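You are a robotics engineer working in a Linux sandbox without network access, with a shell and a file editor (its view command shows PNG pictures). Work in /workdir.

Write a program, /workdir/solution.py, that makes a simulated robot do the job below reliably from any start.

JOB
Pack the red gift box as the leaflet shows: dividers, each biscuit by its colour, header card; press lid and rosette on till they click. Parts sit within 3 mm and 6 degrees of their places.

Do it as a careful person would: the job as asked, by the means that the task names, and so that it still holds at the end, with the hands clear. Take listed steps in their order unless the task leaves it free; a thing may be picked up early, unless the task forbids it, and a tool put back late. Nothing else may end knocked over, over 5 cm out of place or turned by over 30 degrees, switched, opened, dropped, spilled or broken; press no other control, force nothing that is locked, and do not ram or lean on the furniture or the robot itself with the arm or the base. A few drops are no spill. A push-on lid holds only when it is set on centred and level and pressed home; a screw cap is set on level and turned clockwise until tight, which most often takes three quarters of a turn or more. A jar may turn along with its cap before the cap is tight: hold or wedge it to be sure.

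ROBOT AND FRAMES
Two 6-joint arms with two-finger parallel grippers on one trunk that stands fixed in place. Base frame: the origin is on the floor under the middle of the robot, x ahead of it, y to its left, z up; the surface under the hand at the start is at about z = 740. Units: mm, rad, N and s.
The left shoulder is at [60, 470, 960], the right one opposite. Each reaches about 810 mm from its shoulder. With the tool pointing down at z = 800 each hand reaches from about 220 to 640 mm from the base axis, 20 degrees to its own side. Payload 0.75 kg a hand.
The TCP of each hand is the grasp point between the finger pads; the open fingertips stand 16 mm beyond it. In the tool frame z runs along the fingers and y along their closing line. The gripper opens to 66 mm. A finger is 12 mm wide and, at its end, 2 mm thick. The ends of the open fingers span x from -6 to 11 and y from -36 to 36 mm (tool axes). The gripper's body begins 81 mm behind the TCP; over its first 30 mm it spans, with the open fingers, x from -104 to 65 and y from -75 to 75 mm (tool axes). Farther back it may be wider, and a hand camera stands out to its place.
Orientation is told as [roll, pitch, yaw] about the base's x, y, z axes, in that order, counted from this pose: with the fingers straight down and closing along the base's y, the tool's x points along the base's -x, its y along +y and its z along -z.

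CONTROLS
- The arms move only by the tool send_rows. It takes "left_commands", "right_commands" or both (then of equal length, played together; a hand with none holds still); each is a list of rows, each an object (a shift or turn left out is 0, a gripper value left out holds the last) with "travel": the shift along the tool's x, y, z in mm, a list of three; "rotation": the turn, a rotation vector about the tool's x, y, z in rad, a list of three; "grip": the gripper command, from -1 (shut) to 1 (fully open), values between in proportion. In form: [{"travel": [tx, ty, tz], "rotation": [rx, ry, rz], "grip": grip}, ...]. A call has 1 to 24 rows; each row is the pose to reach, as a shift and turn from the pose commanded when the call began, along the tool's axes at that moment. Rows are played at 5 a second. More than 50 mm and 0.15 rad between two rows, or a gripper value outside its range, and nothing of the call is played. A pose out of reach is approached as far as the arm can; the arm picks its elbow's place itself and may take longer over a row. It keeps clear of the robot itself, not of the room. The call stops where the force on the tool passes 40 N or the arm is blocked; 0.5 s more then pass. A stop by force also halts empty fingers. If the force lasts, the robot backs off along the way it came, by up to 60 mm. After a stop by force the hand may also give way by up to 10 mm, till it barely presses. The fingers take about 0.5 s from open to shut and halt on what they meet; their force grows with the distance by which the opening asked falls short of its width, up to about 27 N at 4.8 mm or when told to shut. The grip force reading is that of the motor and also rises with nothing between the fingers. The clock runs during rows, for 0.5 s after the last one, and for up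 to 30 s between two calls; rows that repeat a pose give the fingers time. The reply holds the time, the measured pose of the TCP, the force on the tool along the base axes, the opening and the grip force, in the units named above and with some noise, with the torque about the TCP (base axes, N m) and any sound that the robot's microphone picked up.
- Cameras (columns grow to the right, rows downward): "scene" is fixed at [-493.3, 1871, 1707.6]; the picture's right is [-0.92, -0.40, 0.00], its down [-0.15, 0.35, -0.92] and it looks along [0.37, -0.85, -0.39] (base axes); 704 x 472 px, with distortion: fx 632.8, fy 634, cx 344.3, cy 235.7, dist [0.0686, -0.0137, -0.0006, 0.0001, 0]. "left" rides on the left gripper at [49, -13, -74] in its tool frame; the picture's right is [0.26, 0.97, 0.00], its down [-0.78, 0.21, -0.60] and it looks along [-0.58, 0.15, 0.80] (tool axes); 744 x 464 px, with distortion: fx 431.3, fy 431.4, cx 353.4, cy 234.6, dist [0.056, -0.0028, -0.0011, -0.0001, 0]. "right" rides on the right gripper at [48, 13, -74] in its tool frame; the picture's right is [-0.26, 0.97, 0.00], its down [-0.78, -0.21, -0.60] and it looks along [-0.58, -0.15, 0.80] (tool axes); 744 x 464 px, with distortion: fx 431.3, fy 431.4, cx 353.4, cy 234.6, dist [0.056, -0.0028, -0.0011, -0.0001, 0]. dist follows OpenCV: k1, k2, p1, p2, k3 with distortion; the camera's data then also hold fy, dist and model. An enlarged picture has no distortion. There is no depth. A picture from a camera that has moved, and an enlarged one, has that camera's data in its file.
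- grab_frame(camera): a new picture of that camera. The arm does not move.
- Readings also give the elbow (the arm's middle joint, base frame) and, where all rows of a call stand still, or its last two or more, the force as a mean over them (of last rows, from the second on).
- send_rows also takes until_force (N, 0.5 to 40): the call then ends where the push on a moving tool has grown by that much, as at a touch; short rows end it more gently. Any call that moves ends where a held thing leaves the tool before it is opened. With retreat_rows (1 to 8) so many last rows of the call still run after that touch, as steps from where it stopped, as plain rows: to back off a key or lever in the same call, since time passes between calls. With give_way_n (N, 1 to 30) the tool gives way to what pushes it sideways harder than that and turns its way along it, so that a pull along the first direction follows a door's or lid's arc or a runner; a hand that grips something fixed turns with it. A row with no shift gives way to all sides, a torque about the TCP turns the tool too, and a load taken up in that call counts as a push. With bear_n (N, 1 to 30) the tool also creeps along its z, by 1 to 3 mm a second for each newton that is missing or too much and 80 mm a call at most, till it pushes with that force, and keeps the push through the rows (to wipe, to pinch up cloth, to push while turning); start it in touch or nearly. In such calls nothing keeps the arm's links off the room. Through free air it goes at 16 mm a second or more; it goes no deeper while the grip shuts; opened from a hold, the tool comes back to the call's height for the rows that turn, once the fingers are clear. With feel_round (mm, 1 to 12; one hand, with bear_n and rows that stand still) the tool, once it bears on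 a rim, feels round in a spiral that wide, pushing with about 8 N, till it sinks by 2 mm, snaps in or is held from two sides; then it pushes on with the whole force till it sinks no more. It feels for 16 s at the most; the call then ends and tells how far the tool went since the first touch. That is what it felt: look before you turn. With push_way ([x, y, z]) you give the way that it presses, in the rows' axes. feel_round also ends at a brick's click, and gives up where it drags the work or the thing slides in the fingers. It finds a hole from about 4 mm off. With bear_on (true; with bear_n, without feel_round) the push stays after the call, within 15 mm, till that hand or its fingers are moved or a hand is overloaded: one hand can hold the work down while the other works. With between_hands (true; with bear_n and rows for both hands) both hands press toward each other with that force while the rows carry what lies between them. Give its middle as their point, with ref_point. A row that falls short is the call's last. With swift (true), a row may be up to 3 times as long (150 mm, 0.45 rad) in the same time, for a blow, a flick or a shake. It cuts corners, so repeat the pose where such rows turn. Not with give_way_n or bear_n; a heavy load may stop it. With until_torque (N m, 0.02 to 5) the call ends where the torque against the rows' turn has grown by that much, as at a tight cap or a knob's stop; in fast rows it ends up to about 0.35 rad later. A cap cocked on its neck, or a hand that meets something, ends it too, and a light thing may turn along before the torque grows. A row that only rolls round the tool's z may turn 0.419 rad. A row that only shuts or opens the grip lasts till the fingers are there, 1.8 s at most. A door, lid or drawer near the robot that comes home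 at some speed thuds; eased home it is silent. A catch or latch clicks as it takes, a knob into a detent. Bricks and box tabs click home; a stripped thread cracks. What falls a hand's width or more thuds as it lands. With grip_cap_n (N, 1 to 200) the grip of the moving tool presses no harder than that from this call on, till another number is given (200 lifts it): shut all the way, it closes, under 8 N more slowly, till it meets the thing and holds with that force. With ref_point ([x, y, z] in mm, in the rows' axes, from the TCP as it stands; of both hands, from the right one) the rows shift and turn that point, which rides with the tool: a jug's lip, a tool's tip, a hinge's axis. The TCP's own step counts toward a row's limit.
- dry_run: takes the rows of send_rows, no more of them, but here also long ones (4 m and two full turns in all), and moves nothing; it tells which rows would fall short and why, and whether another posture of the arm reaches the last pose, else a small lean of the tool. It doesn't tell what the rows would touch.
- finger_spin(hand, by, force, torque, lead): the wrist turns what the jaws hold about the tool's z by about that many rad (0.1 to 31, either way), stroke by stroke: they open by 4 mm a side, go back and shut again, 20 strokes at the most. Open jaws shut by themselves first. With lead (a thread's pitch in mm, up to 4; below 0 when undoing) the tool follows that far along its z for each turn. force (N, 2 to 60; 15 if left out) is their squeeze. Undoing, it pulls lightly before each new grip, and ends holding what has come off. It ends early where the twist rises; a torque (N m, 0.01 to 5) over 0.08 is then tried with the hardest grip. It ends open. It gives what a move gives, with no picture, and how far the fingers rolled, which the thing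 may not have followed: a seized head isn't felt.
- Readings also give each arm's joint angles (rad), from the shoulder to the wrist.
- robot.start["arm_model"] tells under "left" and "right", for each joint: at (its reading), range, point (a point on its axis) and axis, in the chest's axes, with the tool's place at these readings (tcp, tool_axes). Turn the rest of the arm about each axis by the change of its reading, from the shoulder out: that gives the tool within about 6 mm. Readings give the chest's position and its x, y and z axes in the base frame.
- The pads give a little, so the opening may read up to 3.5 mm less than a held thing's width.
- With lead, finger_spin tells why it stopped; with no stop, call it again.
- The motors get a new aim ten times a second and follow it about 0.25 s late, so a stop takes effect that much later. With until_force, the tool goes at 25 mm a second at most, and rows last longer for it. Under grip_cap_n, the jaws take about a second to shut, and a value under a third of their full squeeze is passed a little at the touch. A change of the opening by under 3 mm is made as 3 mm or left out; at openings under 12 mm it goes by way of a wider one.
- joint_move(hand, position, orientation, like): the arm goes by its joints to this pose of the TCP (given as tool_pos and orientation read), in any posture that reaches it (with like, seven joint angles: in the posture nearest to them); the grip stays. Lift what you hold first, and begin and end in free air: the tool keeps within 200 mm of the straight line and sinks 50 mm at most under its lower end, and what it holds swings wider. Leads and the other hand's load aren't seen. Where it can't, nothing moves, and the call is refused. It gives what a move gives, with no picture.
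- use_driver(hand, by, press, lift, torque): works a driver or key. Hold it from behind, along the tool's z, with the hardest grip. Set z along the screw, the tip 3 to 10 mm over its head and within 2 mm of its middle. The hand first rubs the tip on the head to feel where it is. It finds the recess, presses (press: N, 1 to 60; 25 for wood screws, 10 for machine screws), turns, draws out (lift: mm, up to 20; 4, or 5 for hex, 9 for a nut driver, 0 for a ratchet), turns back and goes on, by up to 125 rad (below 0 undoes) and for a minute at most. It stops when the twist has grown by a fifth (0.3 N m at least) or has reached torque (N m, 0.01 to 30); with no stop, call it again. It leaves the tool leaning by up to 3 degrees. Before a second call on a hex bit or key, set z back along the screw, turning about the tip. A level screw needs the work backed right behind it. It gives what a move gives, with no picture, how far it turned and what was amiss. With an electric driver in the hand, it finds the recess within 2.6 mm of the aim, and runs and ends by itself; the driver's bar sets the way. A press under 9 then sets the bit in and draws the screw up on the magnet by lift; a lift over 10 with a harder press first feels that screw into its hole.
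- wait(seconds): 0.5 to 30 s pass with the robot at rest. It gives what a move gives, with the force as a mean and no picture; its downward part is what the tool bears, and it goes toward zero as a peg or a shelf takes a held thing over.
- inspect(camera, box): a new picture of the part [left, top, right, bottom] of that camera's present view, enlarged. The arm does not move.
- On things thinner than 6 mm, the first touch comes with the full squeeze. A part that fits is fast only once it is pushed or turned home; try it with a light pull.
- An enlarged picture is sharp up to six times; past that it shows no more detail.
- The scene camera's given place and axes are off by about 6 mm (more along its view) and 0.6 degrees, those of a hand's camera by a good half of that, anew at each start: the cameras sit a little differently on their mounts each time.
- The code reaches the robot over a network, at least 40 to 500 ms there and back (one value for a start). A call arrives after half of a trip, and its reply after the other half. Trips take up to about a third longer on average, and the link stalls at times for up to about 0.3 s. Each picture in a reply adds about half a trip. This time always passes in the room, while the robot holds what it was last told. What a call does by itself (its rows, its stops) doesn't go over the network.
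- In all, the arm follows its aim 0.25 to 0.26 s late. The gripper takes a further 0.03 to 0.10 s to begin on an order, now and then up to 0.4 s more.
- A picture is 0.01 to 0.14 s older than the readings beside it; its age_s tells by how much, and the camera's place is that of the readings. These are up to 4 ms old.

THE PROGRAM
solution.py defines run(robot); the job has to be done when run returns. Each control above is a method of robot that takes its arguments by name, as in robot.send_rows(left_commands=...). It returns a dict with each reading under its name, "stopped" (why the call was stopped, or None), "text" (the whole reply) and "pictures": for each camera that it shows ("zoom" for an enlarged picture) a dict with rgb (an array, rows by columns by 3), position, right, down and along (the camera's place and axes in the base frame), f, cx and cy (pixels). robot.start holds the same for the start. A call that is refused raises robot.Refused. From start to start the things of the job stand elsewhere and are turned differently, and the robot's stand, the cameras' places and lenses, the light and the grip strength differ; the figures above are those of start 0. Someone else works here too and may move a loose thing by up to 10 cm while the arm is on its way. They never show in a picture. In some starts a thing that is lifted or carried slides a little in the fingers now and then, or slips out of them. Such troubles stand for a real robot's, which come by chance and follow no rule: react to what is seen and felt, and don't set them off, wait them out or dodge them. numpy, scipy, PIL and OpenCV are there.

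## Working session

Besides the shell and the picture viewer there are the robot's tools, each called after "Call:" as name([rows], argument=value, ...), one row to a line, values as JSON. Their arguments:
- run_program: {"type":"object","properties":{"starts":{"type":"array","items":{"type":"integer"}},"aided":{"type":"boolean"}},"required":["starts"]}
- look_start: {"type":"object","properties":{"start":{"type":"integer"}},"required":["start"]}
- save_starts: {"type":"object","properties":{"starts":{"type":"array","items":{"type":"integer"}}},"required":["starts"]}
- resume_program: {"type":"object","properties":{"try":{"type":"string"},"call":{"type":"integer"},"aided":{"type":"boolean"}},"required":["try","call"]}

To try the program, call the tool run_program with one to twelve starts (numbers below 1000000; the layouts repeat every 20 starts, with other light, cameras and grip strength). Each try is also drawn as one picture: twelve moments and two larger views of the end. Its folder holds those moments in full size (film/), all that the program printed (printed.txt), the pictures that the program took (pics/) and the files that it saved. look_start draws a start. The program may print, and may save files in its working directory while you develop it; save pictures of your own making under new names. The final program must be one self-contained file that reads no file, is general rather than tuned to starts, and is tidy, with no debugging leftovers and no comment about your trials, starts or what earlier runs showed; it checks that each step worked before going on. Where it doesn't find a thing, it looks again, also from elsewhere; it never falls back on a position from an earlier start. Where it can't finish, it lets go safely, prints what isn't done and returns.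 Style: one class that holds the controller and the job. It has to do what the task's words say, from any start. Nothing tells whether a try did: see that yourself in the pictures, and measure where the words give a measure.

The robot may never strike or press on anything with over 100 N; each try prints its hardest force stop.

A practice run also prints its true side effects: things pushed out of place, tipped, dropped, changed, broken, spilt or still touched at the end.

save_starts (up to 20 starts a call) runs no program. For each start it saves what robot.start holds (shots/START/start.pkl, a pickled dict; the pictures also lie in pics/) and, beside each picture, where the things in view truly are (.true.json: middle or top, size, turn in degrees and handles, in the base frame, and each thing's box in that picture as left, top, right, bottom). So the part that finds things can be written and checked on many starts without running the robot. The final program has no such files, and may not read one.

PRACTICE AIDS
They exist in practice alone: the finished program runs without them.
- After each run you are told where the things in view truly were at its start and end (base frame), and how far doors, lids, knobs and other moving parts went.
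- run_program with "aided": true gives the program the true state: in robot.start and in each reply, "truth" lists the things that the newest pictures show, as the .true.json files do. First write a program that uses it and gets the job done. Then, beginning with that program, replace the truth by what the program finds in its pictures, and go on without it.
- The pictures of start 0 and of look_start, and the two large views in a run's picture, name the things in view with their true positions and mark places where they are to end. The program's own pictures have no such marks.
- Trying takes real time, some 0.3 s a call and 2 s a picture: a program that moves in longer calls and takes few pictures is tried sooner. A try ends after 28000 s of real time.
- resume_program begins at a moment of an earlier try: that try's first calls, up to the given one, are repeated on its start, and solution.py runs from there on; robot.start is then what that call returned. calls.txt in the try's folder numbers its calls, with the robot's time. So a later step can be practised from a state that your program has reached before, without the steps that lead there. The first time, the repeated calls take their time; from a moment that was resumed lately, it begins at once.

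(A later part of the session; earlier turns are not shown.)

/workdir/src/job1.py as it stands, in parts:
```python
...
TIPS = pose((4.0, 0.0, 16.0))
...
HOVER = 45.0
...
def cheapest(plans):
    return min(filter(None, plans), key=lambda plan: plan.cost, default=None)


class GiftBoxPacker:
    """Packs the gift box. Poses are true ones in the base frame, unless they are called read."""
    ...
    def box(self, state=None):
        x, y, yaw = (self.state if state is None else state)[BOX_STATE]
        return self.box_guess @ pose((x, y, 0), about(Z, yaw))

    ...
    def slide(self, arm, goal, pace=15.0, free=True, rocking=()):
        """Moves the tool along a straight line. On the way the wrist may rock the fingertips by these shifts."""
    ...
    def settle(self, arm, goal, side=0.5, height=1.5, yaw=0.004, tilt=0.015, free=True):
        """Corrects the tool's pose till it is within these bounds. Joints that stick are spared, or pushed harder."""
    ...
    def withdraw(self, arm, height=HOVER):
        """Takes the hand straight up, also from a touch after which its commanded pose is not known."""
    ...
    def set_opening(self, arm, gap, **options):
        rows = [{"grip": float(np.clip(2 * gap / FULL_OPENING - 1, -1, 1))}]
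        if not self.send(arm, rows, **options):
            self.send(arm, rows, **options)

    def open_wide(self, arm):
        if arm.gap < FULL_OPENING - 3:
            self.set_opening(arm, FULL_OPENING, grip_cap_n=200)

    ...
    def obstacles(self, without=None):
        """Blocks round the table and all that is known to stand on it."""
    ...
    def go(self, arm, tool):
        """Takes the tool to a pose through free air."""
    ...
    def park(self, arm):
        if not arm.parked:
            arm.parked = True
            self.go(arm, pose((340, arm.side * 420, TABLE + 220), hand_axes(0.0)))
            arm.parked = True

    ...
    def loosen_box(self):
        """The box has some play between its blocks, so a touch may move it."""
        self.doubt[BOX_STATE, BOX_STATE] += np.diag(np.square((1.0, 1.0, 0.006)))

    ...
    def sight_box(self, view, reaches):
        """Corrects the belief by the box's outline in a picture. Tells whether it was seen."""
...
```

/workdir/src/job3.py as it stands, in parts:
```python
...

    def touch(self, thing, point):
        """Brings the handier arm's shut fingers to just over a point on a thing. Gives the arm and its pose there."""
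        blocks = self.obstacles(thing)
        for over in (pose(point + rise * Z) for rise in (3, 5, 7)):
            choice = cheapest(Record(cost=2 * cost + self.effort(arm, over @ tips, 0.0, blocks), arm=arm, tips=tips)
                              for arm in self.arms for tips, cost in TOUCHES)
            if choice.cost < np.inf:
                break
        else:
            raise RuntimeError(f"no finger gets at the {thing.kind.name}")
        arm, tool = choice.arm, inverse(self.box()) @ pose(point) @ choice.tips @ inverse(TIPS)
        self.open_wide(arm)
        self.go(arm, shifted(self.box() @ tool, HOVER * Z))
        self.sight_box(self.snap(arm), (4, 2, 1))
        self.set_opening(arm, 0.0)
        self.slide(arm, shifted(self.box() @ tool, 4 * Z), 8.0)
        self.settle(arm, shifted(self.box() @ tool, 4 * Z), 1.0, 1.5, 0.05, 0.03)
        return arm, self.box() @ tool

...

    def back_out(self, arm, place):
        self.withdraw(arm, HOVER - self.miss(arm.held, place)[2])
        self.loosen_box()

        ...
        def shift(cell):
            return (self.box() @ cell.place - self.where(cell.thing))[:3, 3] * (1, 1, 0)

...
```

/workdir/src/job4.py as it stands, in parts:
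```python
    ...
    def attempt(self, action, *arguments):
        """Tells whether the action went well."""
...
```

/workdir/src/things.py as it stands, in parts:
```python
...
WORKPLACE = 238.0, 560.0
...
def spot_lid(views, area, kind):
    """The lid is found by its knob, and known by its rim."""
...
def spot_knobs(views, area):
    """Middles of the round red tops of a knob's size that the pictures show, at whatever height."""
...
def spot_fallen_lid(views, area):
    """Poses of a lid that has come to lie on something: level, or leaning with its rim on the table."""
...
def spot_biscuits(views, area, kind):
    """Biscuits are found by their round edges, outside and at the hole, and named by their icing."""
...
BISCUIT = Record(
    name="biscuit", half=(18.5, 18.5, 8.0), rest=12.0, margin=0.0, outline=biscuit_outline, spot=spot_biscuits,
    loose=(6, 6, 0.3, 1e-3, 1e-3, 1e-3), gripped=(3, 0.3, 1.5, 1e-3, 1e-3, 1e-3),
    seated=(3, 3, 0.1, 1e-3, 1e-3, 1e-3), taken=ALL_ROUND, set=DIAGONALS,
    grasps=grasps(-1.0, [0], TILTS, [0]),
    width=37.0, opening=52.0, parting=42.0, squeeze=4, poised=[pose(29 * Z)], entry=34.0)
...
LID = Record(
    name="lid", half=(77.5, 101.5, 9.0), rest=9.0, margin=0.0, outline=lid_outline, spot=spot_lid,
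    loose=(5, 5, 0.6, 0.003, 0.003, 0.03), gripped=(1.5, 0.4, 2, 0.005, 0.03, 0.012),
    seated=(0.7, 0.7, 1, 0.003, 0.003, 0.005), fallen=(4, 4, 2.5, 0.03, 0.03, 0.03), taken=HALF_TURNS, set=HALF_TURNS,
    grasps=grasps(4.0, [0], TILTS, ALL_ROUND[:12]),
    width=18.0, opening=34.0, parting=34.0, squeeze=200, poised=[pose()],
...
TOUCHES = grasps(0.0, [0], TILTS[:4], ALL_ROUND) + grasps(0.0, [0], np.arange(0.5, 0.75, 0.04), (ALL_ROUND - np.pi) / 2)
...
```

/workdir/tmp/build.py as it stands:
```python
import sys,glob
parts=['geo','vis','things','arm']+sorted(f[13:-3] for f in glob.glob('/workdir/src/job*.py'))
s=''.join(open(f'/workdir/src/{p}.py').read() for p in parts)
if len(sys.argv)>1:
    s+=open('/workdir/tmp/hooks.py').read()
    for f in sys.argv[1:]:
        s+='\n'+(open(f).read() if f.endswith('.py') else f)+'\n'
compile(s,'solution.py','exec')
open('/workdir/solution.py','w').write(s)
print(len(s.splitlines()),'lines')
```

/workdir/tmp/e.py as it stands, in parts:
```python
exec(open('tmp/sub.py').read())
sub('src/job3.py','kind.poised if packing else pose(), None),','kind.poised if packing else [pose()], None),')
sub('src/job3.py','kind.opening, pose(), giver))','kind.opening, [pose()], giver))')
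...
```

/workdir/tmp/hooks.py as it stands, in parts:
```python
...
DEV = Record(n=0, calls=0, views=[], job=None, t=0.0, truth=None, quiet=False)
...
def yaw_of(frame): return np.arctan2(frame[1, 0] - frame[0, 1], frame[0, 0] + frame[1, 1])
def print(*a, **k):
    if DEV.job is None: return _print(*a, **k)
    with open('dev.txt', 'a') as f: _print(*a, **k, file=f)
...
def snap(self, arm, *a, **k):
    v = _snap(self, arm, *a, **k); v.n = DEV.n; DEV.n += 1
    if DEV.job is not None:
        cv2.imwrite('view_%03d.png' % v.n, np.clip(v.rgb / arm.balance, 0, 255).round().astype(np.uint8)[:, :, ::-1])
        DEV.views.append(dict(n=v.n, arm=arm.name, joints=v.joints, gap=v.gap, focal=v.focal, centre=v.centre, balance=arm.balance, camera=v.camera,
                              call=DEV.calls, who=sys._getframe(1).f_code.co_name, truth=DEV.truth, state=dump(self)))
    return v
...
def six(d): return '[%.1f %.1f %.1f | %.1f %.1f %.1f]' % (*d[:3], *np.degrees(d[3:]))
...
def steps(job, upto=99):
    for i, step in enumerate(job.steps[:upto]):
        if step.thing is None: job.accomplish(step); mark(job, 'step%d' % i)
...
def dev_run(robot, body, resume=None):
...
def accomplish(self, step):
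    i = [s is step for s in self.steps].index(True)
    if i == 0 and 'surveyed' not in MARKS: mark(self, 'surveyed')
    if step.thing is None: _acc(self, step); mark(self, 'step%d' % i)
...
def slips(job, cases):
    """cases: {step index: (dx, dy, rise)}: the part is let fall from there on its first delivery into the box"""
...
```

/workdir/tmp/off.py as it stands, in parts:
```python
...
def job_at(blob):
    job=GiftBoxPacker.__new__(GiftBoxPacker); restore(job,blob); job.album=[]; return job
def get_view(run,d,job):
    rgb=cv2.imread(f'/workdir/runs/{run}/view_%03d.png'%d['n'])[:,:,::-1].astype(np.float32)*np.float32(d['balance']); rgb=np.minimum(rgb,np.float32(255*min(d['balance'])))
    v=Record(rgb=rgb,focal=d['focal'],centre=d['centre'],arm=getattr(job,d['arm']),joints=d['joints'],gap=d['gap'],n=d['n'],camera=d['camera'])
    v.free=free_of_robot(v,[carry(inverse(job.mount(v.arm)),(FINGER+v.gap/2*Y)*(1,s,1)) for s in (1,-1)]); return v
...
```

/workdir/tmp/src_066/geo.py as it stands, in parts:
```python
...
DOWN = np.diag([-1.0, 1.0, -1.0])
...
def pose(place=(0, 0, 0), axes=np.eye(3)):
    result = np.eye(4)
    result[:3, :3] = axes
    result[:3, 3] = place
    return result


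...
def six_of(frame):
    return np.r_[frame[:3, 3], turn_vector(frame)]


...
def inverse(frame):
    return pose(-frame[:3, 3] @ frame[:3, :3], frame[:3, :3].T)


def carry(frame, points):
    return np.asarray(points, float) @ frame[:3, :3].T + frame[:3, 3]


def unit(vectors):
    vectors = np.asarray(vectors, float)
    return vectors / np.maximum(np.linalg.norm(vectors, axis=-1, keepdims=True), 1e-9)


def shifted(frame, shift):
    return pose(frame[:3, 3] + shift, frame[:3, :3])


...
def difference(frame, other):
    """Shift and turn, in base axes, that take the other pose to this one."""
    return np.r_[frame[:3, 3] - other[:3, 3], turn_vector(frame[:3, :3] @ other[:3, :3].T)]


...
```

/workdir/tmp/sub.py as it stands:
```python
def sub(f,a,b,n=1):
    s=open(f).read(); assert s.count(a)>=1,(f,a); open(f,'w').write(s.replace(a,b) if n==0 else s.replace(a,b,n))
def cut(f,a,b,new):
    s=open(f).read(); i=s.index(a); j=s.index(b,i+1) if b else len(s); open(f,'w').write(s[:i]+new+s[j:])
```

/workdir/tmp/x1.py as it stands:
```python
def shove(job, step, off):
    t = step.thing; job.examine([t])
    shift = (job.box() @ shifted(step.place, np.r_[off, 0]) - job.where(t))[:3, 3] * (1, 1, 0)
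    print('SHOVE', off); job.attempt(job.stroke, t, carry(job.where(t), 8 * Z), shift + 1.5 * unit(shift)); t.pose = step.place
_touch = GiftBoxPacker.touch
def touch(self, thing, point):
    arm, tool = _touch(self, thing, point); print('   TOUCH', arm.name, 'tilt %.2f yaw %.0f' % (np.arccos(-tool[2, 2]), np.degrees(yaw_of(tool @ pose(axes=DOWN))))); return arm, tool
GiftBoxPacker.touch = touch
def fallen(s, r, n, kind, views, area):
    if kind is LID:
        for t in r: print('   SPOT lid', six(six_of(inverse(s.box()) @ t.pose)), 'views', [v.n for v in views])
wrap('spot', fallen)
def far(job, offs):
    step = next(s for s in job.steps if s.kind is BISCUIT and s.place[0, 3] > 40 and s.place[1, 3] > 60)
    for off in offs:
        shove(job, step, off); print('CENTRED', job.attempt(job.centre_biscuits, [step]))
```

Call:
resume_program(try="065_start146", call=665, aided=true)

```text
start 146: the program ran to its end; ended at 2459 s after 393 calls; force stops 1, the hardest at 40 N; side effects: gift card is still touched; picture: runs/067_start146/film.png
truly, at the start (base frame, mm): long divider middle [464.0, -300.0, 762.0], turned -90.0 degrees; long divider middle [496.0, -300.0, 762.0], turned -90.0 degrees; short divider middle [368.0, -300.0, 762.0], turned -90.0 degrees; short divider middle [400.0, -300.0, 762.0], turned -90.0 degrees; short divider middle [432.0, -300.0, 762.0], turned -90.0 degrees; iced biscuit middle [472.0, 256.0, 752.0], turned -147.0 degrees; iced biscuit middle [386.0, 135.0, 752.0], turned -52.0 degrees; iced biscuit middle [394.0, 200.0, 752.0], turned -35.0 degrees; iced biscuit middle [416.0, 335.0, 752.0], turned 27.0 degrees; iced biscuit middle [463.0, 191.0, 752.0], turned 18.0 degrees; iced biscuit middle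 [481.0, 321.0, 752.0], turned 155.0 degrees; iced biscuit middle [406.0, 266.0, 752.0], turned -54.0 degrees; iced biscuit middle [526.0, 180.0, 752.0], turned -101.0 degrees; iced biscuit middle [538.0, 244.0, 752.0], turned 119.0 degrees; iced biscuit middle [448.0, 123.0, 752.0], turned -121.0 degrees; iced biscuit middle [515.0, 112.0, 752.0], turned -129.0 degrees
truly, at the end (base frame, mm): long divider middle [550.0, -32.0, 764.0], turned -79.0 degrees; long divider middle [596.0, -21.0, 765.0], turned -79.0 degrees; short divider middle [563.0, 23.0, 780.0], turned 6.0 degrees; short divider middle [573.0, -27.0, 765.0], turned -167.0 degrees; short divider middle [582.0, -74.0, 762.0], turned -167.0 degrees; iced biscuit middle [507.0, 37.0, 762.0], turned -169.0 degrees; iced biscuit middle [630.0, -85.0, 756.0], turned -48.0 degrees; iced biscuit middle [526.0, -61.0, 756.0], turned -45.0 degrees; iced biscuit middle [535.0, -112.0, 754.0], turned 3.0 degrees; iced biscuit middle [556.0, 45.0, 763.0], turned 12.0 degrees; iced biscuit middle [602.0, 58.0, 764.0], turned -138.0 degrees; iced biscuit middle [573.0, -47.0, 758.0], turned -107.0 degrees; iced biscuit middle [582.0, -95.0, 755.0], turned -124.0 degrees; iced biscuit middle [565.0, -4.0, 760.0], turned 164.0 degrees; iced biscuit middle [612.0, 6.0, 761.0], turned -131.0 degrees; iced biscuit middle [621.0, -38.0, 759.0], turned -112.0 degrees
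EXC RuntimeError('the card could not be set down')
```

```bash
cd /workdir; grep -v "settle\|  fit " runs/067_start146/dev.txt | cut -c1-170 | head -230
```

```text
   sight True v0 73/90 rest 243/266 s7 82% in box [47.3 72.4 12.0 | 0.0 0.0 -45.0] 
   EXAM green True [-0.2 0.6 -0.0 | 0.0 0.0 -45.0] TRUE [0.2 1.0 0.0] 1.0
SHOVE (0, 4)
   slide True [1.2 -0.2 0.6 | -0.1 -0.1 0.0] [ 14. -14.  -1.] gap 0.0 call 675
   TOUCH left tilt 0.58 yaw -23
   slide True [0.5 -0.4 2.2 | -0.1 -0.0 0.0] [-13.  12.  -1.] gap 0.0 call 677
   slide True [1.0 -0.3 3.3 | 0.1 -0.4 -0.2] [-3.  1.  1.] gap 0.0 call 678
   slide True [1.9 -0.9 5.9 | -0.4 -0.3 0.1] [-13.  15.   2.] gap 0.0 call 679
   slide True [0.4 -2.5 0.4 | -0.2 -0.2 -0.3] [ 9. -9. -0.] gap 0.0 call 680
   slide True [0.3 -1.1 0.6 | -0.2 -0.1 -0.1] [ 12. -15.  -1.] gap 0.0 call 681
   slide True [0.2 -0.6 0.6 | -0.2 0.0 -0.1] [ 4. -4. -0.] gap 0.0 call 682
   slide True [-1.4 0.7 -6.1 | 0.2 0.4 -0.0] [-9. 10. -2.] gap 0.0 call 683
   STROKE green [0.36 4.9  0.  ] 13
   sight True v3 78/78 rest 234/255 s7 101% in box [46.9 75.6 12.0 | -0.0 0.0 -0.0] 
   EXAM green True [-0.7 3.9 -0.0 | -0.0 0.0 -0.0] TRUE [-0.9 4.0 0.0] 4.1
   slide True [1.6 -1.3 3.6 | -0.2 -0.3 -0.0] [-2.  4. -0.] gap 0.0 call 694
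   TOUCH left tilt 0.62 yaw -15
   slide True [1.6 -1.1 2.0 | -0.0 -0.5 -0.1] [ 15. -18.  -0.] gap 0.0 call 700
   slide True [1.0 -1.0 3.5 | -0.4 -0.3 -0.2] [ 5. -6. -1.] gap 0.0 call 701
   slide True [2.0 -0.3 5.0 | -0.1 -0.6 0.0] [-11.  13.   2.] gap 0.0 call 702
   slide True [1.8 -1.6 5.9 | -0.4 -0.2 0.0] [-2.  1.  2.] gap 0.0 call 703
   slide True [0.9 -0.3 2.0 | -0.2 0.1 0.1] [ 16. -18.   1.] gap 0.0 call 704
   slide True [1.3 -0.7 2.0 | -0.0 -0.5 -0.2] [ 2. -3.  0.] gap 0.0 call 705
   slide True [0.6 -0.4 2.2 | -0.2 -0.0 0.0] [-6.  7.  1.] gap 0.0 call 706
   slide True [-0.6 1.5 -7.1 | 0.4 0.4 0.2] [ 2. -3. -2.] gap 0.0 call 707
   STROKE green [ 0.87 -4.94  0.  ] 18
   sight True v6 68/74 rest 225/262 s12 84% in box [47.2 70.4 12.0 | 0.0 -0.0 0.0] 
   EXAM green True [-0.7 -1.3 0.0 | 0.0 -0.0 0.0] TRUE [-0.1 -1.8 0.0] 1.8
CENTRED True
   sight True v8 73/85 rest 220/264 s10 80% in box [48.1 69.7 12.0 | 0.0 0.0 -0.0] 
   EXAM green True [0.5 -2.1 0.0 | 0.0 0.0 0.0] TRUE [0.1 -1.9 0.0] 1.9
SHOVE (3, 3)
   slide True [-0.0 -0.5 0.9 | -0.1 -0.0 0.1] [-4.  3. -1.] gap 0.0 call 724
   TOUCH left tilt 0.58 yaw -37
   slide True [0.6 -1.0 2.3 | -0.1 -0.2 0.0] [ 11. -11.   1.] gap 0.0 call 725
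   slide True [-0.1 -1.7 1.9 | -0.3 -0.1 0.2] [-9.  8.  1.] gap 0.0 call 726
   slide True [0.0 -1.6 1.8 | -0.4 -0.1 -0.1] [ 11. -11.   0.] gap 0.0 call 727
   slide True [-0.6 -0.6 1.9 | 0.2 -0.1 -0.1] [-12.  11.   0.] gap 0.0 call 728
   slide True [-1.4 0.7 -4.8 | 0.3 0.3 -0.3] [-12.  11.  -2.] gap 0.0 call 729
   STROKE green [ 3.13  6.45 -0.  ] 10
   sight True v11 82/86 rest 239/253 s5 97% in box [49.5 76.1 12.0 | -0.0 0.0 -0.0] 
   EXAM green True [1.7 4.3 -0.0 | -0.0 0.0 -0.0] TRUE [2.1 4.1 0.0] 4.6
   slide True [-0.7 -0.5 -1.1 | -0.1 0.2 0.1] [-7. -8.  1.] gap 0.0 call 739
   TOUCH right tilt 0.74 yaw 45
   slide True [-0.2 -0.0 2.9 | 0.0 -0.1 0.2] [-14. -13.   3.] gap 0.0 call 740
   slide True [0.0 2.3 1.6 | 0.5 -0.4 0.3] [ 5.  3. -0.] gap 0.0 call 741
   slide True [-0.2 2.0 1.7 | 0.4 -0.3 0.3] [14. 12. -1.] gap 0.0 call 742
   slide True [-0.1 1.7 1.8 | 0.4 -0.2 0.2] [14. 12. -0.] gap 0.0 call 743
   slide True [-0.8 -1.5 -9.3 | -0.2 0.3 -0.2] [ 4.  5. -2.] gap 0.0 call 744
   STROKE green [-2.16 -5.29  0.  ] 9
   sight True v14 72/85 rest 235/266 s4 78% in box [47.2 71.4 12.0 | -0.0 0.0 -0.0] 
   EXAM green True [-0.5 -0.4 -0.0 | -0.0 0.0 -0.0] TRUE [0.0 -0.7 0.0] 0.7
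CENTRED True
   sight True v16 71/83 rest 213/262 s6 79% in box [47.6 70.9 12.0 | -0.0 0.0 -0.0] 
   EXAM green True [-0.0 -0.9 0.0 | -0.0 0.0 -0.0] TRUE [0.1 -0.7 0.0] 0.7
SHOVE (-3, 2)
   slide True [0.7 -0.7 0.1 | -0.0 -0.1 0.1] [ 10. -12.  -2.] gap 0.0 call 762
   TOUCH left tilt 0.58 yaw -30
   slide True [0.4 -0.6 3.4 | -0.0 0.0 0.2] [-12.  13.   1.] gap 0.0 call 763
   slide True [2.1 -0.0 0.5 | -0.1 -0.7 0.1] [10. -9.  1.] gap 0.0 call 764
   slide True [0.1 0.7 1.0 | -0.0 0.1 -0.0] [ 0. -1.  0.] gap 0.0 call 765
   slide True [-2.0 0.0 -6.8 | 0.5 0.9 -0.3] [  8. -10.  -2.] gap 0.0 call 766
   STROKE green [-4.05  3.98 -0.  ] 9
   sight True v19 65/66 rest 243/260 s5 100% in box [42.3 76.3 12.0 | -0.0 0.0 0.0] 
   EXAM green True [-5.3 4.3 -0.0 | -0.0 0.0 0.0] TRUE [-4.9 4.1 0.0] 6.4
   slide True [0.6 -0.8 1.7 | -0.3 -0.3 0.1] [-2.  1. -1.] gap 0.0 call 777
   TOUCH left tilt 0.54 yaw -23
   slide True [1.4 0.1 2.0 | -0.0 -0.4 -0.1] [-10.  11.   1.] gap 0.0 call 780
   slide True [1.2 -0.3 3.4 | -0.1 -0.2 0.2] [-6.  6.  1.] gap 0.0 call 781
   slide True [1.6 -1.7 4.3 | -0.4 -0.2 -0.2] [ 5. -6.  4.] gap 0.0 call 782
Trouble: the left arm cannot reach along its way
   call 784 send_rows stopped: stopped in row 2 (left hand): the force on the tool passed its limit at 40 N (the readings are from after the stop); the commanded pose is 
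Trouble: the left arm met something on its way
CENTRED False
   sight False v22 2/77 rest 21/287 s4 4% in box [48.8 69.2 12.0 | 0.0 0.0 0.0] 
   EXAM green True [1.1 -2.8 0.0 | 0.0 0.0 0.0] 
SHOVE (3, -3)
   slide True [-0.1 0.7 1.2 | 0.2 -0.1 0.0] [-8.  8. -0.] gap 0.0 call 796
   TOUCH left tilt 0.58 yaw -30
   slide True [0.7 -1.2 4.3 | -0.5 -0.2 0.1] [-4.  4.  0.] gap 0.0 call 797
   slide True [2.0 -0.7 4.9 | -0.2 -0.5 0.2] [ 3. -2.  0.] gap 0.0 call 798
   slide True [1.7 -0.8 6.1 | -0.3 -0.2 -0.1] [-17.  16.   3.] gap 0.0 call 799
   slide True [-0.4 -0.5 2.4 | -0.1 -0.1 -0.2] [-1.  2.  1.] gap 0.0 call 800
   slide True [-0.5 1.0 -7.2 | 0.2 0.2 0.3] [ 18. -16.  -1.] gap 0.0 call 801
   STROKE green [ 3.39 -0.36  0.  ] 10
   sight False v25 1/72 rest 21/294 s2 3% in box [49.2 66.4 12.0 | 0.0 0.0 0.0] 
   EXAM green True [1.5 -5.6 0.0 | 0.0 0.0 0.0] 
   slide True [0.6 -0.8 3.8 | -0.0 -0.2 -0.0] [-5.  4.  1.] gap 0.0 call 812
   TOUCH left tilt 0.58 yaw -37
   slide True [1.3 0.7 3.8 | -0.1 -0.2 0.0] [ 7. -6. -0.] gap 0.0 call 814
   slide True [2.4 -0.4 3.4 | -0.2 -0.5 -0.0] [ 6. -4.  1.] gap 0.0 call 815
   slide True [2.4 -0.1 4.3 | -0.4 -0.5 0.2] [-7.  8.  1.] gap 0.0 call 816
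   slide True [2.2 0.5 5.7 | -0.1 -0.1 0.3] [-16.  17.   3.] gap 0.0 call 817
   slide True [1.1 -2.3 2.7 | -0.6 -0.5 0.2] [ 19. -18.  -0.] gap 0.0 call 818
   slide True [1.6 -1.2 2.7 | -0.3 -0.4 0.2] [-5.  6.  0.] gap 0.0 call 819
   slide True [1.0 -0.5 3.0 | -0.4 -0.2 0.2] [-10.   9.   1.] gap 0.0 call 820
   slide True [-1.4 1.6 -9.5 | 0.5 0.5 0.0] [ 17. -16.  -3.] gap 0.0 call 821
   STROKE green [-1.78  6.66  0.  ] 14
   sight False v28 1/92 rest 22/275 s1 2% in box [51.6 70.4 12.0 | 0.0 0.0 0.0] 
   EXAM green True [3.9 -1.6 0.0 | 0.0 0.0 0.0] 
   slide True [0.7 0.7 -0.6 | -0.1 -0.2 0.1] [-2.  1.  0.] gap 0.0 call 832
   TOUCH left tilt 0.58 yaw -37
   slide True [1.2 0.9 2.0 | 0.0 -0.1 -0.1] [-11.  12.   0.] gap 0.0 call 833
   slide True [2.0 -0.2 2.4 | -0.1 -0.3 0.2] [-3.  2.  1.] gap 0.0 call 834
   slide True [2.3 -0.7 3.5 | -0.5 -0.5 0.1] [ 3. -3.  2.] gap 0.0 call 835
   slide True [1.9 -0.2 4.9 | -0.2 -0.5 0.1] [-15.  15.   3.] gap 0.0 call 836
   slide True [4.2 0.5 3.4 | -0.4 -0.7 0.3] [ 20. -18.  -1.] gap 0.0 call 837
   slide True [3.9 1.0 3.6 | -0.6 -0.6 0.4] [-5.  7.  1.] gap 0.0 call 838
   slide True [3.3 0.9 4.3 | -0.2 -0.3 0.2] [11. -8.  0.] gap 0.0 call 839
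   slide True [-1.6 1.2 -10.3 | 0.3 0.4 -0.2] [ 5. -6. -4.] gap 0.0 call 840
   STROKE green [-6.1  2.5  0. ] 13
   sight False v31 2/91 rest 14/282 s3 3% in box [51.6 70.4 12.0 | 0.0 0.0 0.0] 
   EXAM green True [3.9 -1.6 0.0 | 0.0 0.0 0.0] 
   slide True [1.3 -0.0 -0.4 | 0.1 -0.2 -0.0] [ 12. -10.  -0.] gap 0.0 call 851
   TOUCH left tilt 0.58 yaw -37
   slide True [1.5 -0.5 4.1 | -0.2 -0.2 0.0] [-15.  15.   3.] gap 0.0 call 854
   slide True [3.5 0.7 2.7 | -0.4 -0.6 0.4] [ 4. -2.  1.] gap 0.0 call 855
   slide True [3.2 1.5 2.8 | -0.3 -0.2 0.4] [10. -9. -0.] gap 0.0 call 856
   slide True [3.1 1.8 2.7 | -0.1 -0.2 0.2] [-10.  11.   0.] gap 0.0 call 857
   slide True [0.0 0.5 -6.8 | 0.4 0.2 -0.1] [12. -9. -1.] gap 0.0 call 858
   STROKE green [-6.68  2.74  0.  ] 12
   sight False v34 1/96 rest 19/290 s3 2% in box [52.0 70.4 12.0 | 0.0 0.0 0.0] 
   EXAM green True [4.3 -1.6 0.0 | 0.0 0.0 0.0] 
   slide True [0.3 0.2 -0.0 | 0.0 0.2 0.0] [ 10. -10.  -0.] gap 0.0 call 869
   TOUCH left tilt 0.58 yaw -37
   slide True [1.3 0.4 2.6 | 0.0 -0.2 -0.0] [ 14. -13.  -0.] gap 0.0 call 870
   slide True [2.0 1.0 2.7 | -0.1 -0.3 0.3] [-8.  8.  0.] gap 0.0 call 871
   slide True [2.1 1.1 4.2 | 0.1 -0.2 0.3] [-11.  11.   2.] gap 0.0 call 872
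   slide True [3.4 -0.8 4.9 | -0.4 -0.8 0.2] [ 18. -16.  -1.] gap 0.0 call 873
   slide True [3.4 -0.7 4.8 | -0.5 -0.7 0.3] [ 7. -5.  0.] gap 0.0 call 874
   slide True [3.2 -0.4 4.8 | -0.5 -0.5 0.3] [-4.  6.  2.] gap 0.0 call 875
   slide True [-2.3 1.6 -8.3 | 0.6 0.7 0.0] [ 3. -2. -3.] gap 0.0 call 876
   STROKE green [-7.11  2.65  0.  ] 12
   sight False v37 2/103 rest 12/288 s2 3% in box [52.8 70.8 12.0 | 0.0 0.0 0.0] 
   EXAM green True [5.1 -1.2 0.0 | 0.0 0.0 0.0] 
   slide True [0.5 0.1 1.2 | 0.1 0.0 -0.1] [-2.  2.  1.] gap 0.0 call 887
   TOUCH left tilt 0.58 yaw -37
   slide True [0.8 0.5 3.1 | 0.1 -0.0 0.2] [-16.  14.   2.] gap 0.0 call 888
   slide True [1.3 0.2 3.5 | -0.2 -0.1 0.3] [0. 0. 1.] gap 0.0 call 889
   slide True [1.6 -0.1 4.6 | -0.2 -0.2 0.1] [-4.  3.  1.] gap 0.0 call 890
   slide True [2.0 0.2 5.4 | -0.1 -0.4 0.1] [-11.  10.   3.] gap 0.0 call 891
   slide True [3.9 0.8 4.7 | -0.4 -0.7 0.2] [-4.  5.  0.] gap 0.0 call 892
   slide True [3.7 1.9 4.8 | -0.2 -0.2 0.5] [ 4. -3.  3.] gap 0.0 call 893
   slide True [4.0 1.8 4.3 | -0.2 -0.5 0.4] [ 7. -4.  1.] gap 0.0 call 894
   slide True [-1.6 1.7 -10.1 | 0.5 0.7 0.1] [ 16. -15.  -3.] gap 0.0 call 895
   STROKE green [-8.02  1.89  0.  ] 13
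   sight False v40 2/88 rest 14/292 s1 3% in box [50.0 71.6 12.0 | 0.0 0.0 0.0] 
   EXAM green True [2.3 -0.4 0.0 | 0.0 0.0 0.0] 
   slide True [0.7 0.7 2.8 | 0.0 0.1 0.2] [-15.  14.   2.] gap 0.0 call 906
   TOUCH left tilt 0.58 yaw -30
   slide True [3.2 -0.1 2.5 | -0.4 -0.4 0.0] [-5.  5.  2.] gap 0.0 call 914
   slide True [3.3 0.1 3.6 | -0.6 -0.5 0.1] [ 5. -4. -0.] gap 0.0 call 915
   slide True [3.0 0.3 5.1 | -0.2 -0.4 0.3] [-16.  16.   1.] gap 0.0 call 916
   slide True [4.0 -1.2 7.0 | -0.6 -0.8 0.1] [-5.  6.  1.] gap 0.0 call 917
   slide True [3.6 -0.6 7.2 | -0.4 -0.6 0.1] [-9. 10.  1.] gap 0.0 call 918
   slide True [4.5 -0.1 2.8 | -0.4 -0.7 0.3] [12. -9. -0.] gap 0.0 call 919
   slide True [4.0 0.9 2.9 | -0.5 -0.6 0.4] [ 14. -12.  -1.] gap 0.0 call 920
   slide True [3.4 1.3 3.4 | -0.2 -0.3 0.4] [-4.  6.  1.] gap 0.0 call 921
   slide True [0.1 -0.4 -5.2 | 0.1 0.2 -0.0] [ 15. -16.  -1.] gap 0.0 call 922
   STROKE green [-5.26  0.91  0.  ] 21
   sight False v43 2/89 rest 11/287 s2 3% in box [51.2 69.6 12.0 | 0.0 0.0 0.0] 
   EXAM green True [3.5 -2.4 0.0 | 0.0 0.0 0.0] 
   slide True [1.8 0.7 0.1 | 0.2 -0.1 -0.1] [ 6. -4.  0.] gap 0.0 call 933
   TOUCH left tilt 0.58 yaw -37
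   slide True [4.0 1.6 1.2 | -0.3 -0.7 0.3] [ 5. -3.  0.] gap 0.0 call 941
   slide True [3.0 0.8 4.7 | -0.1 -0.4 0.3] [-17.  17.   1.] gap 0.0 call 942
   slide True [4.1 0.7 3.2 | -0.4 -0.8 0.3] [ 18. -16.   1.] gap 0.0 call 943
   slide True [3.6 1.1 4.8 | -0.3 -0.5 0.2] [-6.  8.  1.] gap 0.0 call 944
   slide True [3.8 0.8 5.9 | -0.2 -0.4 0.3] [-8.  7.  2.] gap 0.0 call 945
   slide True [3.5 -1.3 4.2 | -0.6 -1.2 0.1] [ 5. -4. -1.] gap 0.0 call 946
   slide True [2.6 -0.1 4.5 | -0.3 -0.4 0.4] [-15.  14.   1.] gap 0.0 call 947
   slide True [2.9 -0.6 4.7 | -0.3 -0.7 0.2] [2. 0. 0.] gap 0.0 call 948
   slide True [-0.8 1.0 -8.6 | 0.4 0.3 0.0] [ 3. -2. -2.] gap 0.0 call 949
   STROKE green [-5.97  4.1   0.  ] 21
   sight False v46 2/97 rest 15/281 s2 3% in box [52.0 70.4 12.0 | 0.0 0.0 0.0] 
   EXAM green True [4.3 -1.6 0.0 | 0.0 0.0 0.0] 
   slide True [1.9 1.8 -1.1 | -0.1 -0.0 0.1] [ 14. -12.  -2.] gap 0.0 call 960
   TOUCH left tilt 0.58 yaw -37
   slide True [2.3 0.1 2.6 | -0.4 -0.5 0.1] [-1.  1.  0.] gap 0.0 call 963
   slide True [1.9 -0.0 4.2 | -0.2 -0.3 0.4] [ 6. -5. -0.] gap 0.0 call 964
   slide True [2.1 -0.1 5.5 | -0.2 -0.3 -0.1] [-17.  17.   2.] gap 0.0 call 965
   slide True [3.1 0.5 5.2 | -0.3 -0.6 0.1] [-2.  2.  1.] gap 0.0 call 966
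   slide True [3.1 0.5 6.4 | -0.3 -0.6 0.1] [-15.  15.   3.] gap 0.0 call 967
   slide True [4.3 0.0 4.0 | -0.6 -0.9 0.4] [0. 2. 0.] gap 0.0 call 968
   slide True [4.0 0.4 4.1 | -0.3 -0.7 0.2] [1. 0. 0.] gap 0.0 call 969
   slide True [3.8 0.3 4.0 | -0.3 -0.7 0.5] [-3.  4. -1.] gap 0.0 call 970
   slide True [0.3 0.6 -6.1 | 0.3 0.2 0.2] [ 14. -12.  -1.] gap 0.0 call 971
   STROKE green [-7.11  2.65  0.  ] 16
Trouble: a biscuit is not seen to lie in its place
CENTRED False
PICK card None right cost 8.0 at [369.4  -55.48]  to [75.27  0.   36.76] offset -22.0 tilt 0.30 call 971 view 49
   sight True v49 146/146 rest 37/268 s9 101% in box [-166.3 -5.2 43.4 | -0.0 0.6 -0.2] 
   slide True [-1.5 -0.1 -1.7 | -0.3 0.2 0.2] [-3. -2. -2.] gap 15.9 call 978
   slide True [-0.7 -0.4 -2.0 | -0.0 0.1 0.1] [ 0.  2. -0.] gap 15.9 call 980
   slide True [-0.9 -0.3 -0.9 | -0.1 0.1 -0.1] [-1. -0. -2.] gap 1.4 call 986
   WAY (0.36, -1)
   sight True v51 143/144 rest 15/180 s12 100% in box [71.9 -4.2 88.9 | 7.7 -20.6 1.7] in hand [-2.6 -0.0 -0.9 | -0.0 0.5 -0.0]
   slide True [1.0 0.7 12.0 | 0.5 -0.4 0.0] [-20. -13.   2.] gap 1.4 call 991
   sight True v53 142/147 rest 3/120 s26 95% in box [74.7 -1.9 73.4 | 10.7 -21.2 2.5] in hand [-3.2 0.1 -2.6 | -0.2 -1.1 -0.1]
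   slide True [4.6 2.4 18.9 | 0.9 -1.8 0.1] [12.  6.  7.] gap 1.4 call 1008
   nudge [-6.48 -5.91 -0.  ] [76.8 -6.2 74.3 | 10.3 -20.1 0.1] [-17. -10.   1.]
   slide True [6.1 0.9 23.6 | 1.1 -2.1 -0.2] [-4. -3.  7.] gap 1.5 call 1017
   sight True v55 137/132 rest 1/115 s17 103% in box [80.2 2.4 72.2 | 10.2 -22.9 1.6] in hand [-6.6 0.2 -6.4 | -0.1 -10.3 -0.3]
   SINKS 6.5 False height 42.7
   slide True [-1.7 -0.8 -3.7 | -0.3 0.6 0.1] [-6. -4. -2.] gap 1.4 call 1020
   WAY (0.44, -1)
   sight True v57 141/112 rest 5/199 s7 114% in box [71.8 -3.3 77.5 | 7.1 -24.9 1.5] in hand [-5.9 -0.1 -5.4 | 0.1 -9.2 -0.0]
   slide True [2.0 0.1 9.3 | 0.6 -0.8 -0.1] [-3. -2.  4.] gap 1.5 call 1025
   sight True v59 157/144 rest 1/186 s10 103% in box [74.4 -2.5 68.6 | 9.9 -26.6 2.0] in hand [-6.1 -0.1 -4.8 | 0.1 -10.3 -0.0]
   slide True [3.3 1.9 16.4 | 0.9 -1.3 0.2] [-10.  -9.   4.] gap 1.6 call 1042
   nudge [-4.17 -6.49 -0.  ] [71.6 -4.6 63.4 | 8.3 -26.9 2.7] [3. 1. 2.]
   slide True [4.0 2.7 21.4 | 1.3 -1.7 -0.1] [ 7.  6. 10.] gap 1.6 call 1051
   sight True v61 163/132 rest 2/183 s8 109% in box [79.3 0.6 67.3 | 4.7 -27.2 -0.0] in hand [-7.4 -0.2 -7.2 | 0.4 -14.0 -0.1]
   SINKS 6.5 False height 35.2
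   slide True [-3.6 -1.0 -10.0 | -0.2 0.8 -0.2] [19. 15. -0.] gap 1.4 call 1054
   WAY (0.0, 1)
Trouble: the right arm cannot reach its goal
   slide True [-3.9 -0.4 -9.6 | -0.4 0.9 -0.2] [19. 15. -1.] gap 1.4 call 1055
   WAY (0.0, 1)
Trouble: the right arm cannot reach its goal
   slide True [-3.3 0.7 -3.9 | -0.1 0.6 0.0] [16. 12.  1.] gap 1.4 call 1056
   WAY (0.0, 1)
Trouble: the right arm cannot reach its goal
   slide True [-3.4 -0.1 -4.2 | -0.1 0.8 0.1] [ 9.  7. -0.] gap 1.4 call 1057
   WAY (0.0, 1)
Trouble: the right arm cannot reach its goal
   slide True [-3.4 -0.4 -9.7 | -0.4 1.0 0.2] [19. 15.  2.] gap 1.4 call 1058
   WAY (0.0, 1)
Trouble: the right arm cannot reach its goal
  dev_run:2305
```

View /workdir/runs/067_start146/film.png

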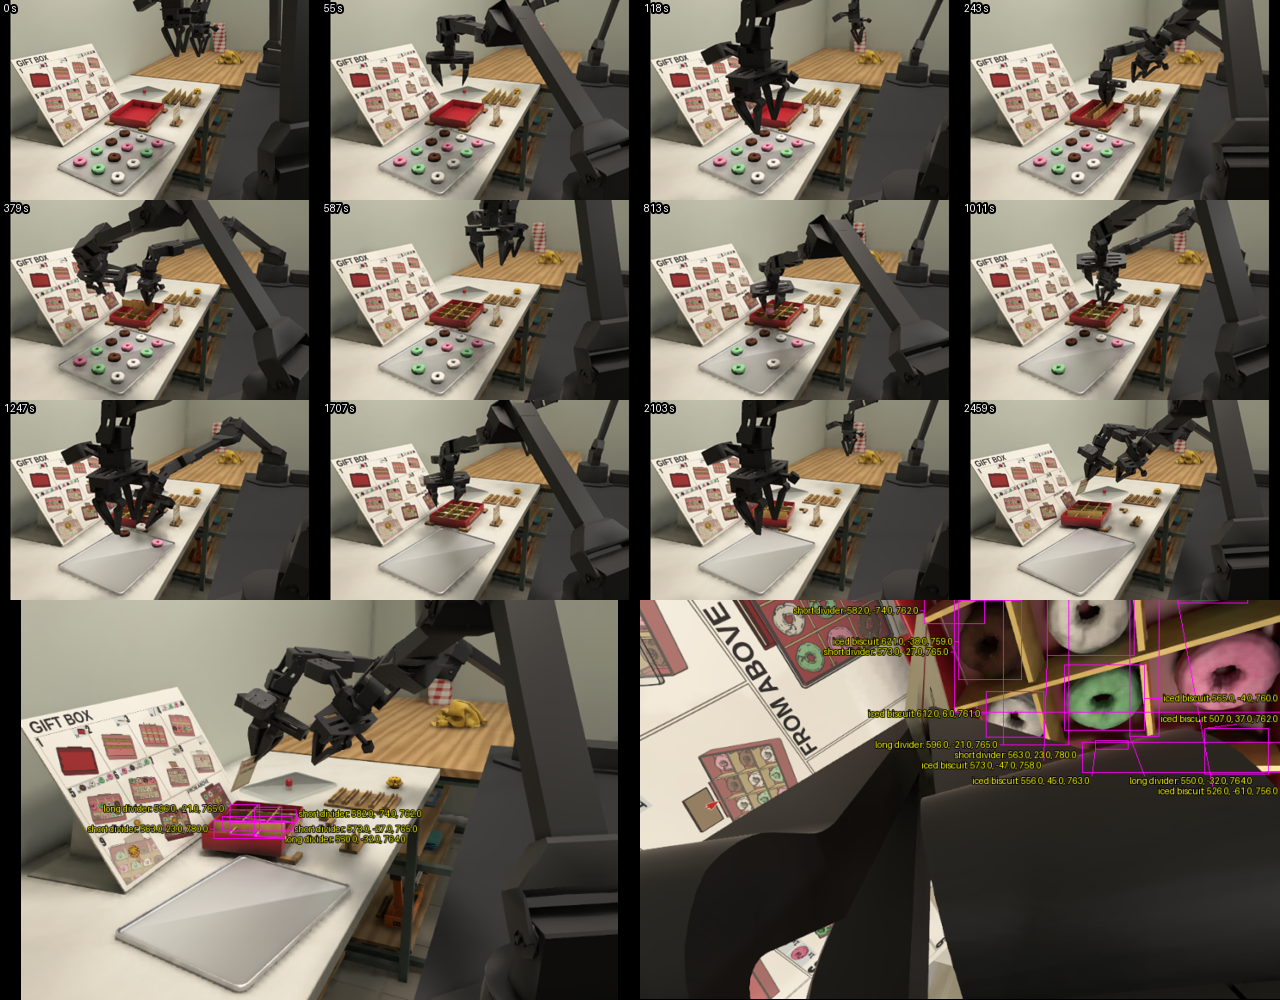

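```bash
cd /workdir; cat > tmp/e1.py <<'EOF'
exec(open('tmp/sub.py').read())
cut('src/job3.py','    def touch(self','    def back_out','''    def touch(self, thing, point, shift=0 * Z):
        """Brings shut fingers to just over a point on a thing, from where they can move on by the shift.

        Gives the arm that is handier for it, and its pose at the point.
        """
        blocks = self.obstacles(thing)
        for over in (point + rise * Z for rise in (3, 5, 7)):
            choice = cheapest(Record(arm=arm, tips=tips, cost=2 * cost + max(
                self.effort(arm, shifted(tips, end), 0.0, blocks) for end in (over, over + shift)))
                for arm in self.arms for tips, cost in TOUCHES)
            if choice.cost < np.inf:
                break
        else:
            raise RuntimeError(f"no finger gets at the {thing.kind.name}")
        arm, tool = choice.arm, inverse(self.box()) @ pose(point) @ choice.tips @ inverse(TIPS)
        self.open_wide(arm)
        self.go(arm, shifted(self.box() @ tool, HOVER * Z))
        self.sight_box(self.snap(arm), (4, 2, 1))
        self.set_opening(arm, 0.0)
        self.slide(arm, shifted(self.box() @ tool, 4 * Z), 8.0)
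        self.settle(arm, shifted(self.box() @ tool, 4 * Z), 1.0, 1.5, 0.05, 0.03)
        return arm, self.box() @ tool

    def drag(self, arm, tool, shift):
        """Lowers the fingertips from over this pose till they bear lightly, and moves them sideways."""
        load = arm.load
        for depth in np.arange(0.0, 6.0, 1.2):
            self.slide(arm, shifted(tool, -depth * Z), 2.0, free=False)
            if arm.load > load + 1.8 and difference(self.tool(arm), tool)[2] > 1 - depth:
                break
        goal = shifted(self.tool(arm), shift - 2 * Z)
        for _ in range(3):
            if np.linalg.norm(difference(goal, self.tool(arm))[:2]) > 0.8:
                self.slide(arm, goal, 1.0, free=False)

    def stroke(self, thing, point, shift):
        """Moves a thing sideways with the fingertips on a point of it. They leave the box whatever happens."""
        arm, tool = self.touch(thing, point, shift)
        self.attempt(self.drag, arm, tool, shift)
        self.withdraw(arm)
        self.loosen_box()

''')
sub('src/job3.py','''            choice = cheapest(Record(arm=arm, tips=tips, cost=2 * cost + max(
                self.effort(arm, shifted(tips, end), 0.0, blocks) for end in (over, over + shift)))
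                for arm in self.arms for tips, cost in TOUCHES)
''','''            choice = cheapest(Record(cost=2 * cost + effort(arm, shifted(tips, over)), arm=arm, tips=tips)
                              for arm in self.arms for tips, cost in TOUCHES)
''')
sub('src/job3.py','''        blocks = self.obstacles(thing)
        for over in (point''','''        blocks = self.obstacles(thing)

        def effort(arm, tips):
            return max(self.effort(arm, end, 0.0, blocks) for end in (tips, shifted(tips, shift)))

        for over in (point''')
sub('tmp/x1.py','def touch(self, thing, point):\n    arm, tool = _touch(self, thing, point)','def touch(self, *a):\n    arm, tool = _touch(self, *a)')
EOF
python tmp/e1.py; cat > tmp/t1.py <<'EOF'
exec(open('tmp/off.py').read())
V,M=load('065_start146'); job=job_at(M['step16'][1])
st=[s for s in job.steps if s.kind is BISCUIT and s.place[0,3]>40 and s.place[1,3]>60][0]
blocks=job.obstacles(st.thing); t0=time.time()
for off in ((0,2),(0,5),(5,0),(0,-5),(-5,0),(4,4),(-5,5),(-4,-4),(4,-4),(-2,1)):
    p=carry(job.box()@st.place,(*off,8)); shift=-np.r_[off,0]-1.5*unit(np.r_[off,0])
    for rise in (3,5,7):
        r=min((2*c+max(job.effort(a,shifted(t,p+rise*Z+s),0.0,blocks) for s in (0*Z,shift)),a.name,round(np.arccos(-t[2,2]),2),round(np.degrees(yaw_of(t@pose(axes=DOWN))))) for a in job.arms for t,c in TOUCHES)
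        if r[0]<np.inf: break
    print(off,rise,*r)
print(time.time()-t0)
for run in ('065_start144','065_start141'):
    V,M=load(run); job=job_at(M['surveyed'][1]); lid=[t for t in job.things if t.kind is LID][0]
    views=[get_view(run,d,job) for d in V if d['who']=='overlook' and d['call']<=M['surveyed'][0]]
    t0=time.time(); k=spot_knobs(views,(job.box()[:2,3],WORKPLACE)); print(run,len(views),lid.pose[:3,3],np.degrees(yaw_of(lid.pose)),k,time.time()-t0)
    LID.rest-=5; t0=time.time()
    for f,_ in spot_fallen_lid(views,(lid.pose[:2,3],(220,220))): print(six(six_of(f)),time.time()-t0)
    LID.rest+=5
EOF
python tmp/t1.py
```

```text
(0, 2) 3 8.705771697890983 left 0.58 -22
(0, 5) 5 8.981536707409196 right 0.7 45
(5, 0) 3 8.446583021878649 left 0.58 -30
(0, -5) 3 8.372270764634283 left 0.62 -23
(-5, 0) 5 4.673451798134964 left 0.58 -37
(4, 4) 3 9.88868002640725 left 0.62 -15
(-5, 5) 7 5.047263838416784 left 0.62 -23
(-4, -4) 3 8.602542472054031 left 0.54 -37
(4, -4) 3 8.152699075135397 left 0.62 -23
(-2, 1) 3 8.27109486274796 left 0.54 -37
6.751405239105225
065_start144 14 [ 515.04 -318.63  749.  ] 0.0 [[ 515.13 -319.41  765.5 ]] 17.25534415245056
065_start141 28 [ 514.89 -373.16  749.  ] -1.0 [[ 512.62 -373.82  765.5 ]] 35.82277965545654
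```

```bash
cd /workdir; cat > tmp/t1.py <<'EOF'
exec(open('tmp/off.py').read())
for run in ('065_start144',):
    V,M=load(run); job=job_at(M['surveyed'][1]); lid=[t for t in job.things if t.kind is LID][0]
    views=[get_view(run,d,job) for d in V if d['who']=='overlook' and d['call']<=M['surveyed'][0]][7:]
    k=spot_knobs(views,(lid.pose[:2,3],(220,220))); print(k); spot_knobs=lambda *a:k
    LID.rest-=5; t0=time.time()
    for f,_ in spot_fallen_lid(views,(lid.pose[:2,3],(220,220))): print(six(six_of(f)),time.time()-t0)
    LID.rest+=5
    print([six(six_of(f)) for f,_ in spot_lid(views,(lid.pose[:2,3],(220,220)),LID)], len(list(spot_biscuits([get_view(run,d,job) for d in V if d['who']=='overlook' and d['call']<=M['surveyed'][0]],(job.box()[:2,3],WORKPLACE),BISCUIT))))
EOF
python tmp/t1.py
cat >> tmp/x1.py <<'EOF'
_send = GiftBoxPacker.send
def send(self, arm, rows, **k):
    r = _send(self, arm, rows, **k)
    if 'passed its limit' in str(DEV.last.get('stopped')) and getattr(DEV, 'abort', 0): raise KeyError('force stop')
    return r
GiftBoxPacker.send = send
EOF
cat > tmp/x2.py <<'EOF'
def body(job):
    DEV.abort = 1
    far(job, [(-3, 2)])
    slips(job, {18: [(-10, -125, 45, 0.2), (-85, 20, 45, -0.15), (-25, -45, 45, 0.3)]})
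    job.accomplish(job.steps[17])
    survey = job.survey
    def once():
        if job.surveys > 2: raise KeyError('surveys')
        survey()
    job.surveys = 2; job.survey = once
    job.accomplish(job.steps[18])
    for arm in job.arms: job.park(arm)
def run(robot): dev_run(robot, body, ('065_start146', 'step16'))
EOF
python tmp/build.py tmp/x1.py tmp/x2.py
```

```text
[[ 514.04 -318.13  765.5 ]]
   fit spot_fallen_lid<<module> v22 696/1023 rest 0/0 s1 61%
[514.4 -319.4 749.6 | 0.3 -1.2 -0.1] 3.543701648712158
['[515.5 -317.4 749.0 | 0.0 0.0 0.0]'] 12
2418 lines
```

Call:
resume_program(try="065_start146", call=665, aided=true)

```text
start 146: the program ran to its end; ended at 1928 s after 205 calls; force stops 0; side effects: none; picture: runs/068_start146/film.png
truly, at the start (base frame, mm): long divider middle [464.0, -300.0, 762.0], turned -90.0 degrees; long divider middle [496.0, -300.0, 762.0], turned -90.0 degrees; short divider middle [368.0, -300.0, 762.0], turned -90.0 degrees; short divider middle [400.0, -300.0, 762.0], turned -90.0 degrees; short divider middle [432.0, -300.0, 762.0], turned -90.0 degrees; iced biscuit middle [472.0, 256.0, 752.0], turned -147.0 degrees; iced biscuit middle [386.0, 135.0, 752.0], turned -52.0 degrees; iced biscuit middle [394.0, 200.0, 752.0], turned -35.0 degrees; iced biscuit middle [416.0, 335.0, 752.0], turned 27.0 degrees; iced biscuit middle [463.0, 191.0, 752.0], turned 18.0 degrees; iced biscuit middle [481.0, 321.0, 752.0], turned 155.0 degrees; iced biscuit middle [406.0, 266.0, 752.0], turned -54.0 degrees; iced biscuit middle [526.0, 180.0, 752.0], turned -101.0 degrees; iced biscuit middle [538.0, 244.0, 752.0], turned 119.0 degrees; iced biscuit middle [448.0, 123.0, 752.0], turned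 -121.0 degrees; iced biscuit middle [515.0, 112.0, 752.0], turned -129.0 degrees
truly, at the end (base frame, mm): long divider middle [518.0, -56.0, 758.0], turned -90.0 degrees; long divider middle [565.0, -56.0, 758.0], turned -90.0 degrees; short divider middle [542.0, -8.0, 758.0], turned 0.0 degrees; short divider middle [542.0, -56.0, 758.0], turned 180.0 degrees; short divider middle [541.0, -104.0, 758.0], turned 180.0 degrees; iced biscuit middle [498.0, 13.0, 752.0], turned -157.0 degrees; iced biscuit middle [589.0, -127.0, 752.0], turned -66.0 degrees; iced biscuit middle [542.0, 15.0, 752.0], turned 0.0 degrees; iced biscuit middle [591.0, 17.0, 752.0], turned -129.0 degrees; iced biscuit middle [541.0, -80.0, 752.0], turned -115.0 degrees; iced biscuit middle [542.0, -125.0, 752.0], turned -131.0 degrees; iced biscuit middle [542.0, -34.0, 752.0], turned 156.0 degrees; iced biscuit middle [591.0, -32.0, 752.0], turned -150.0 degrees; iced biscuit middle [590.0, -78.0, 752.0], turned -114.0 degrees; iced biscuit middle [495.0, -31.0, 752.0], turned -116.0 degrees; header card middle [630.0, -56.0, 779.0], turned -90.0 degrees
```

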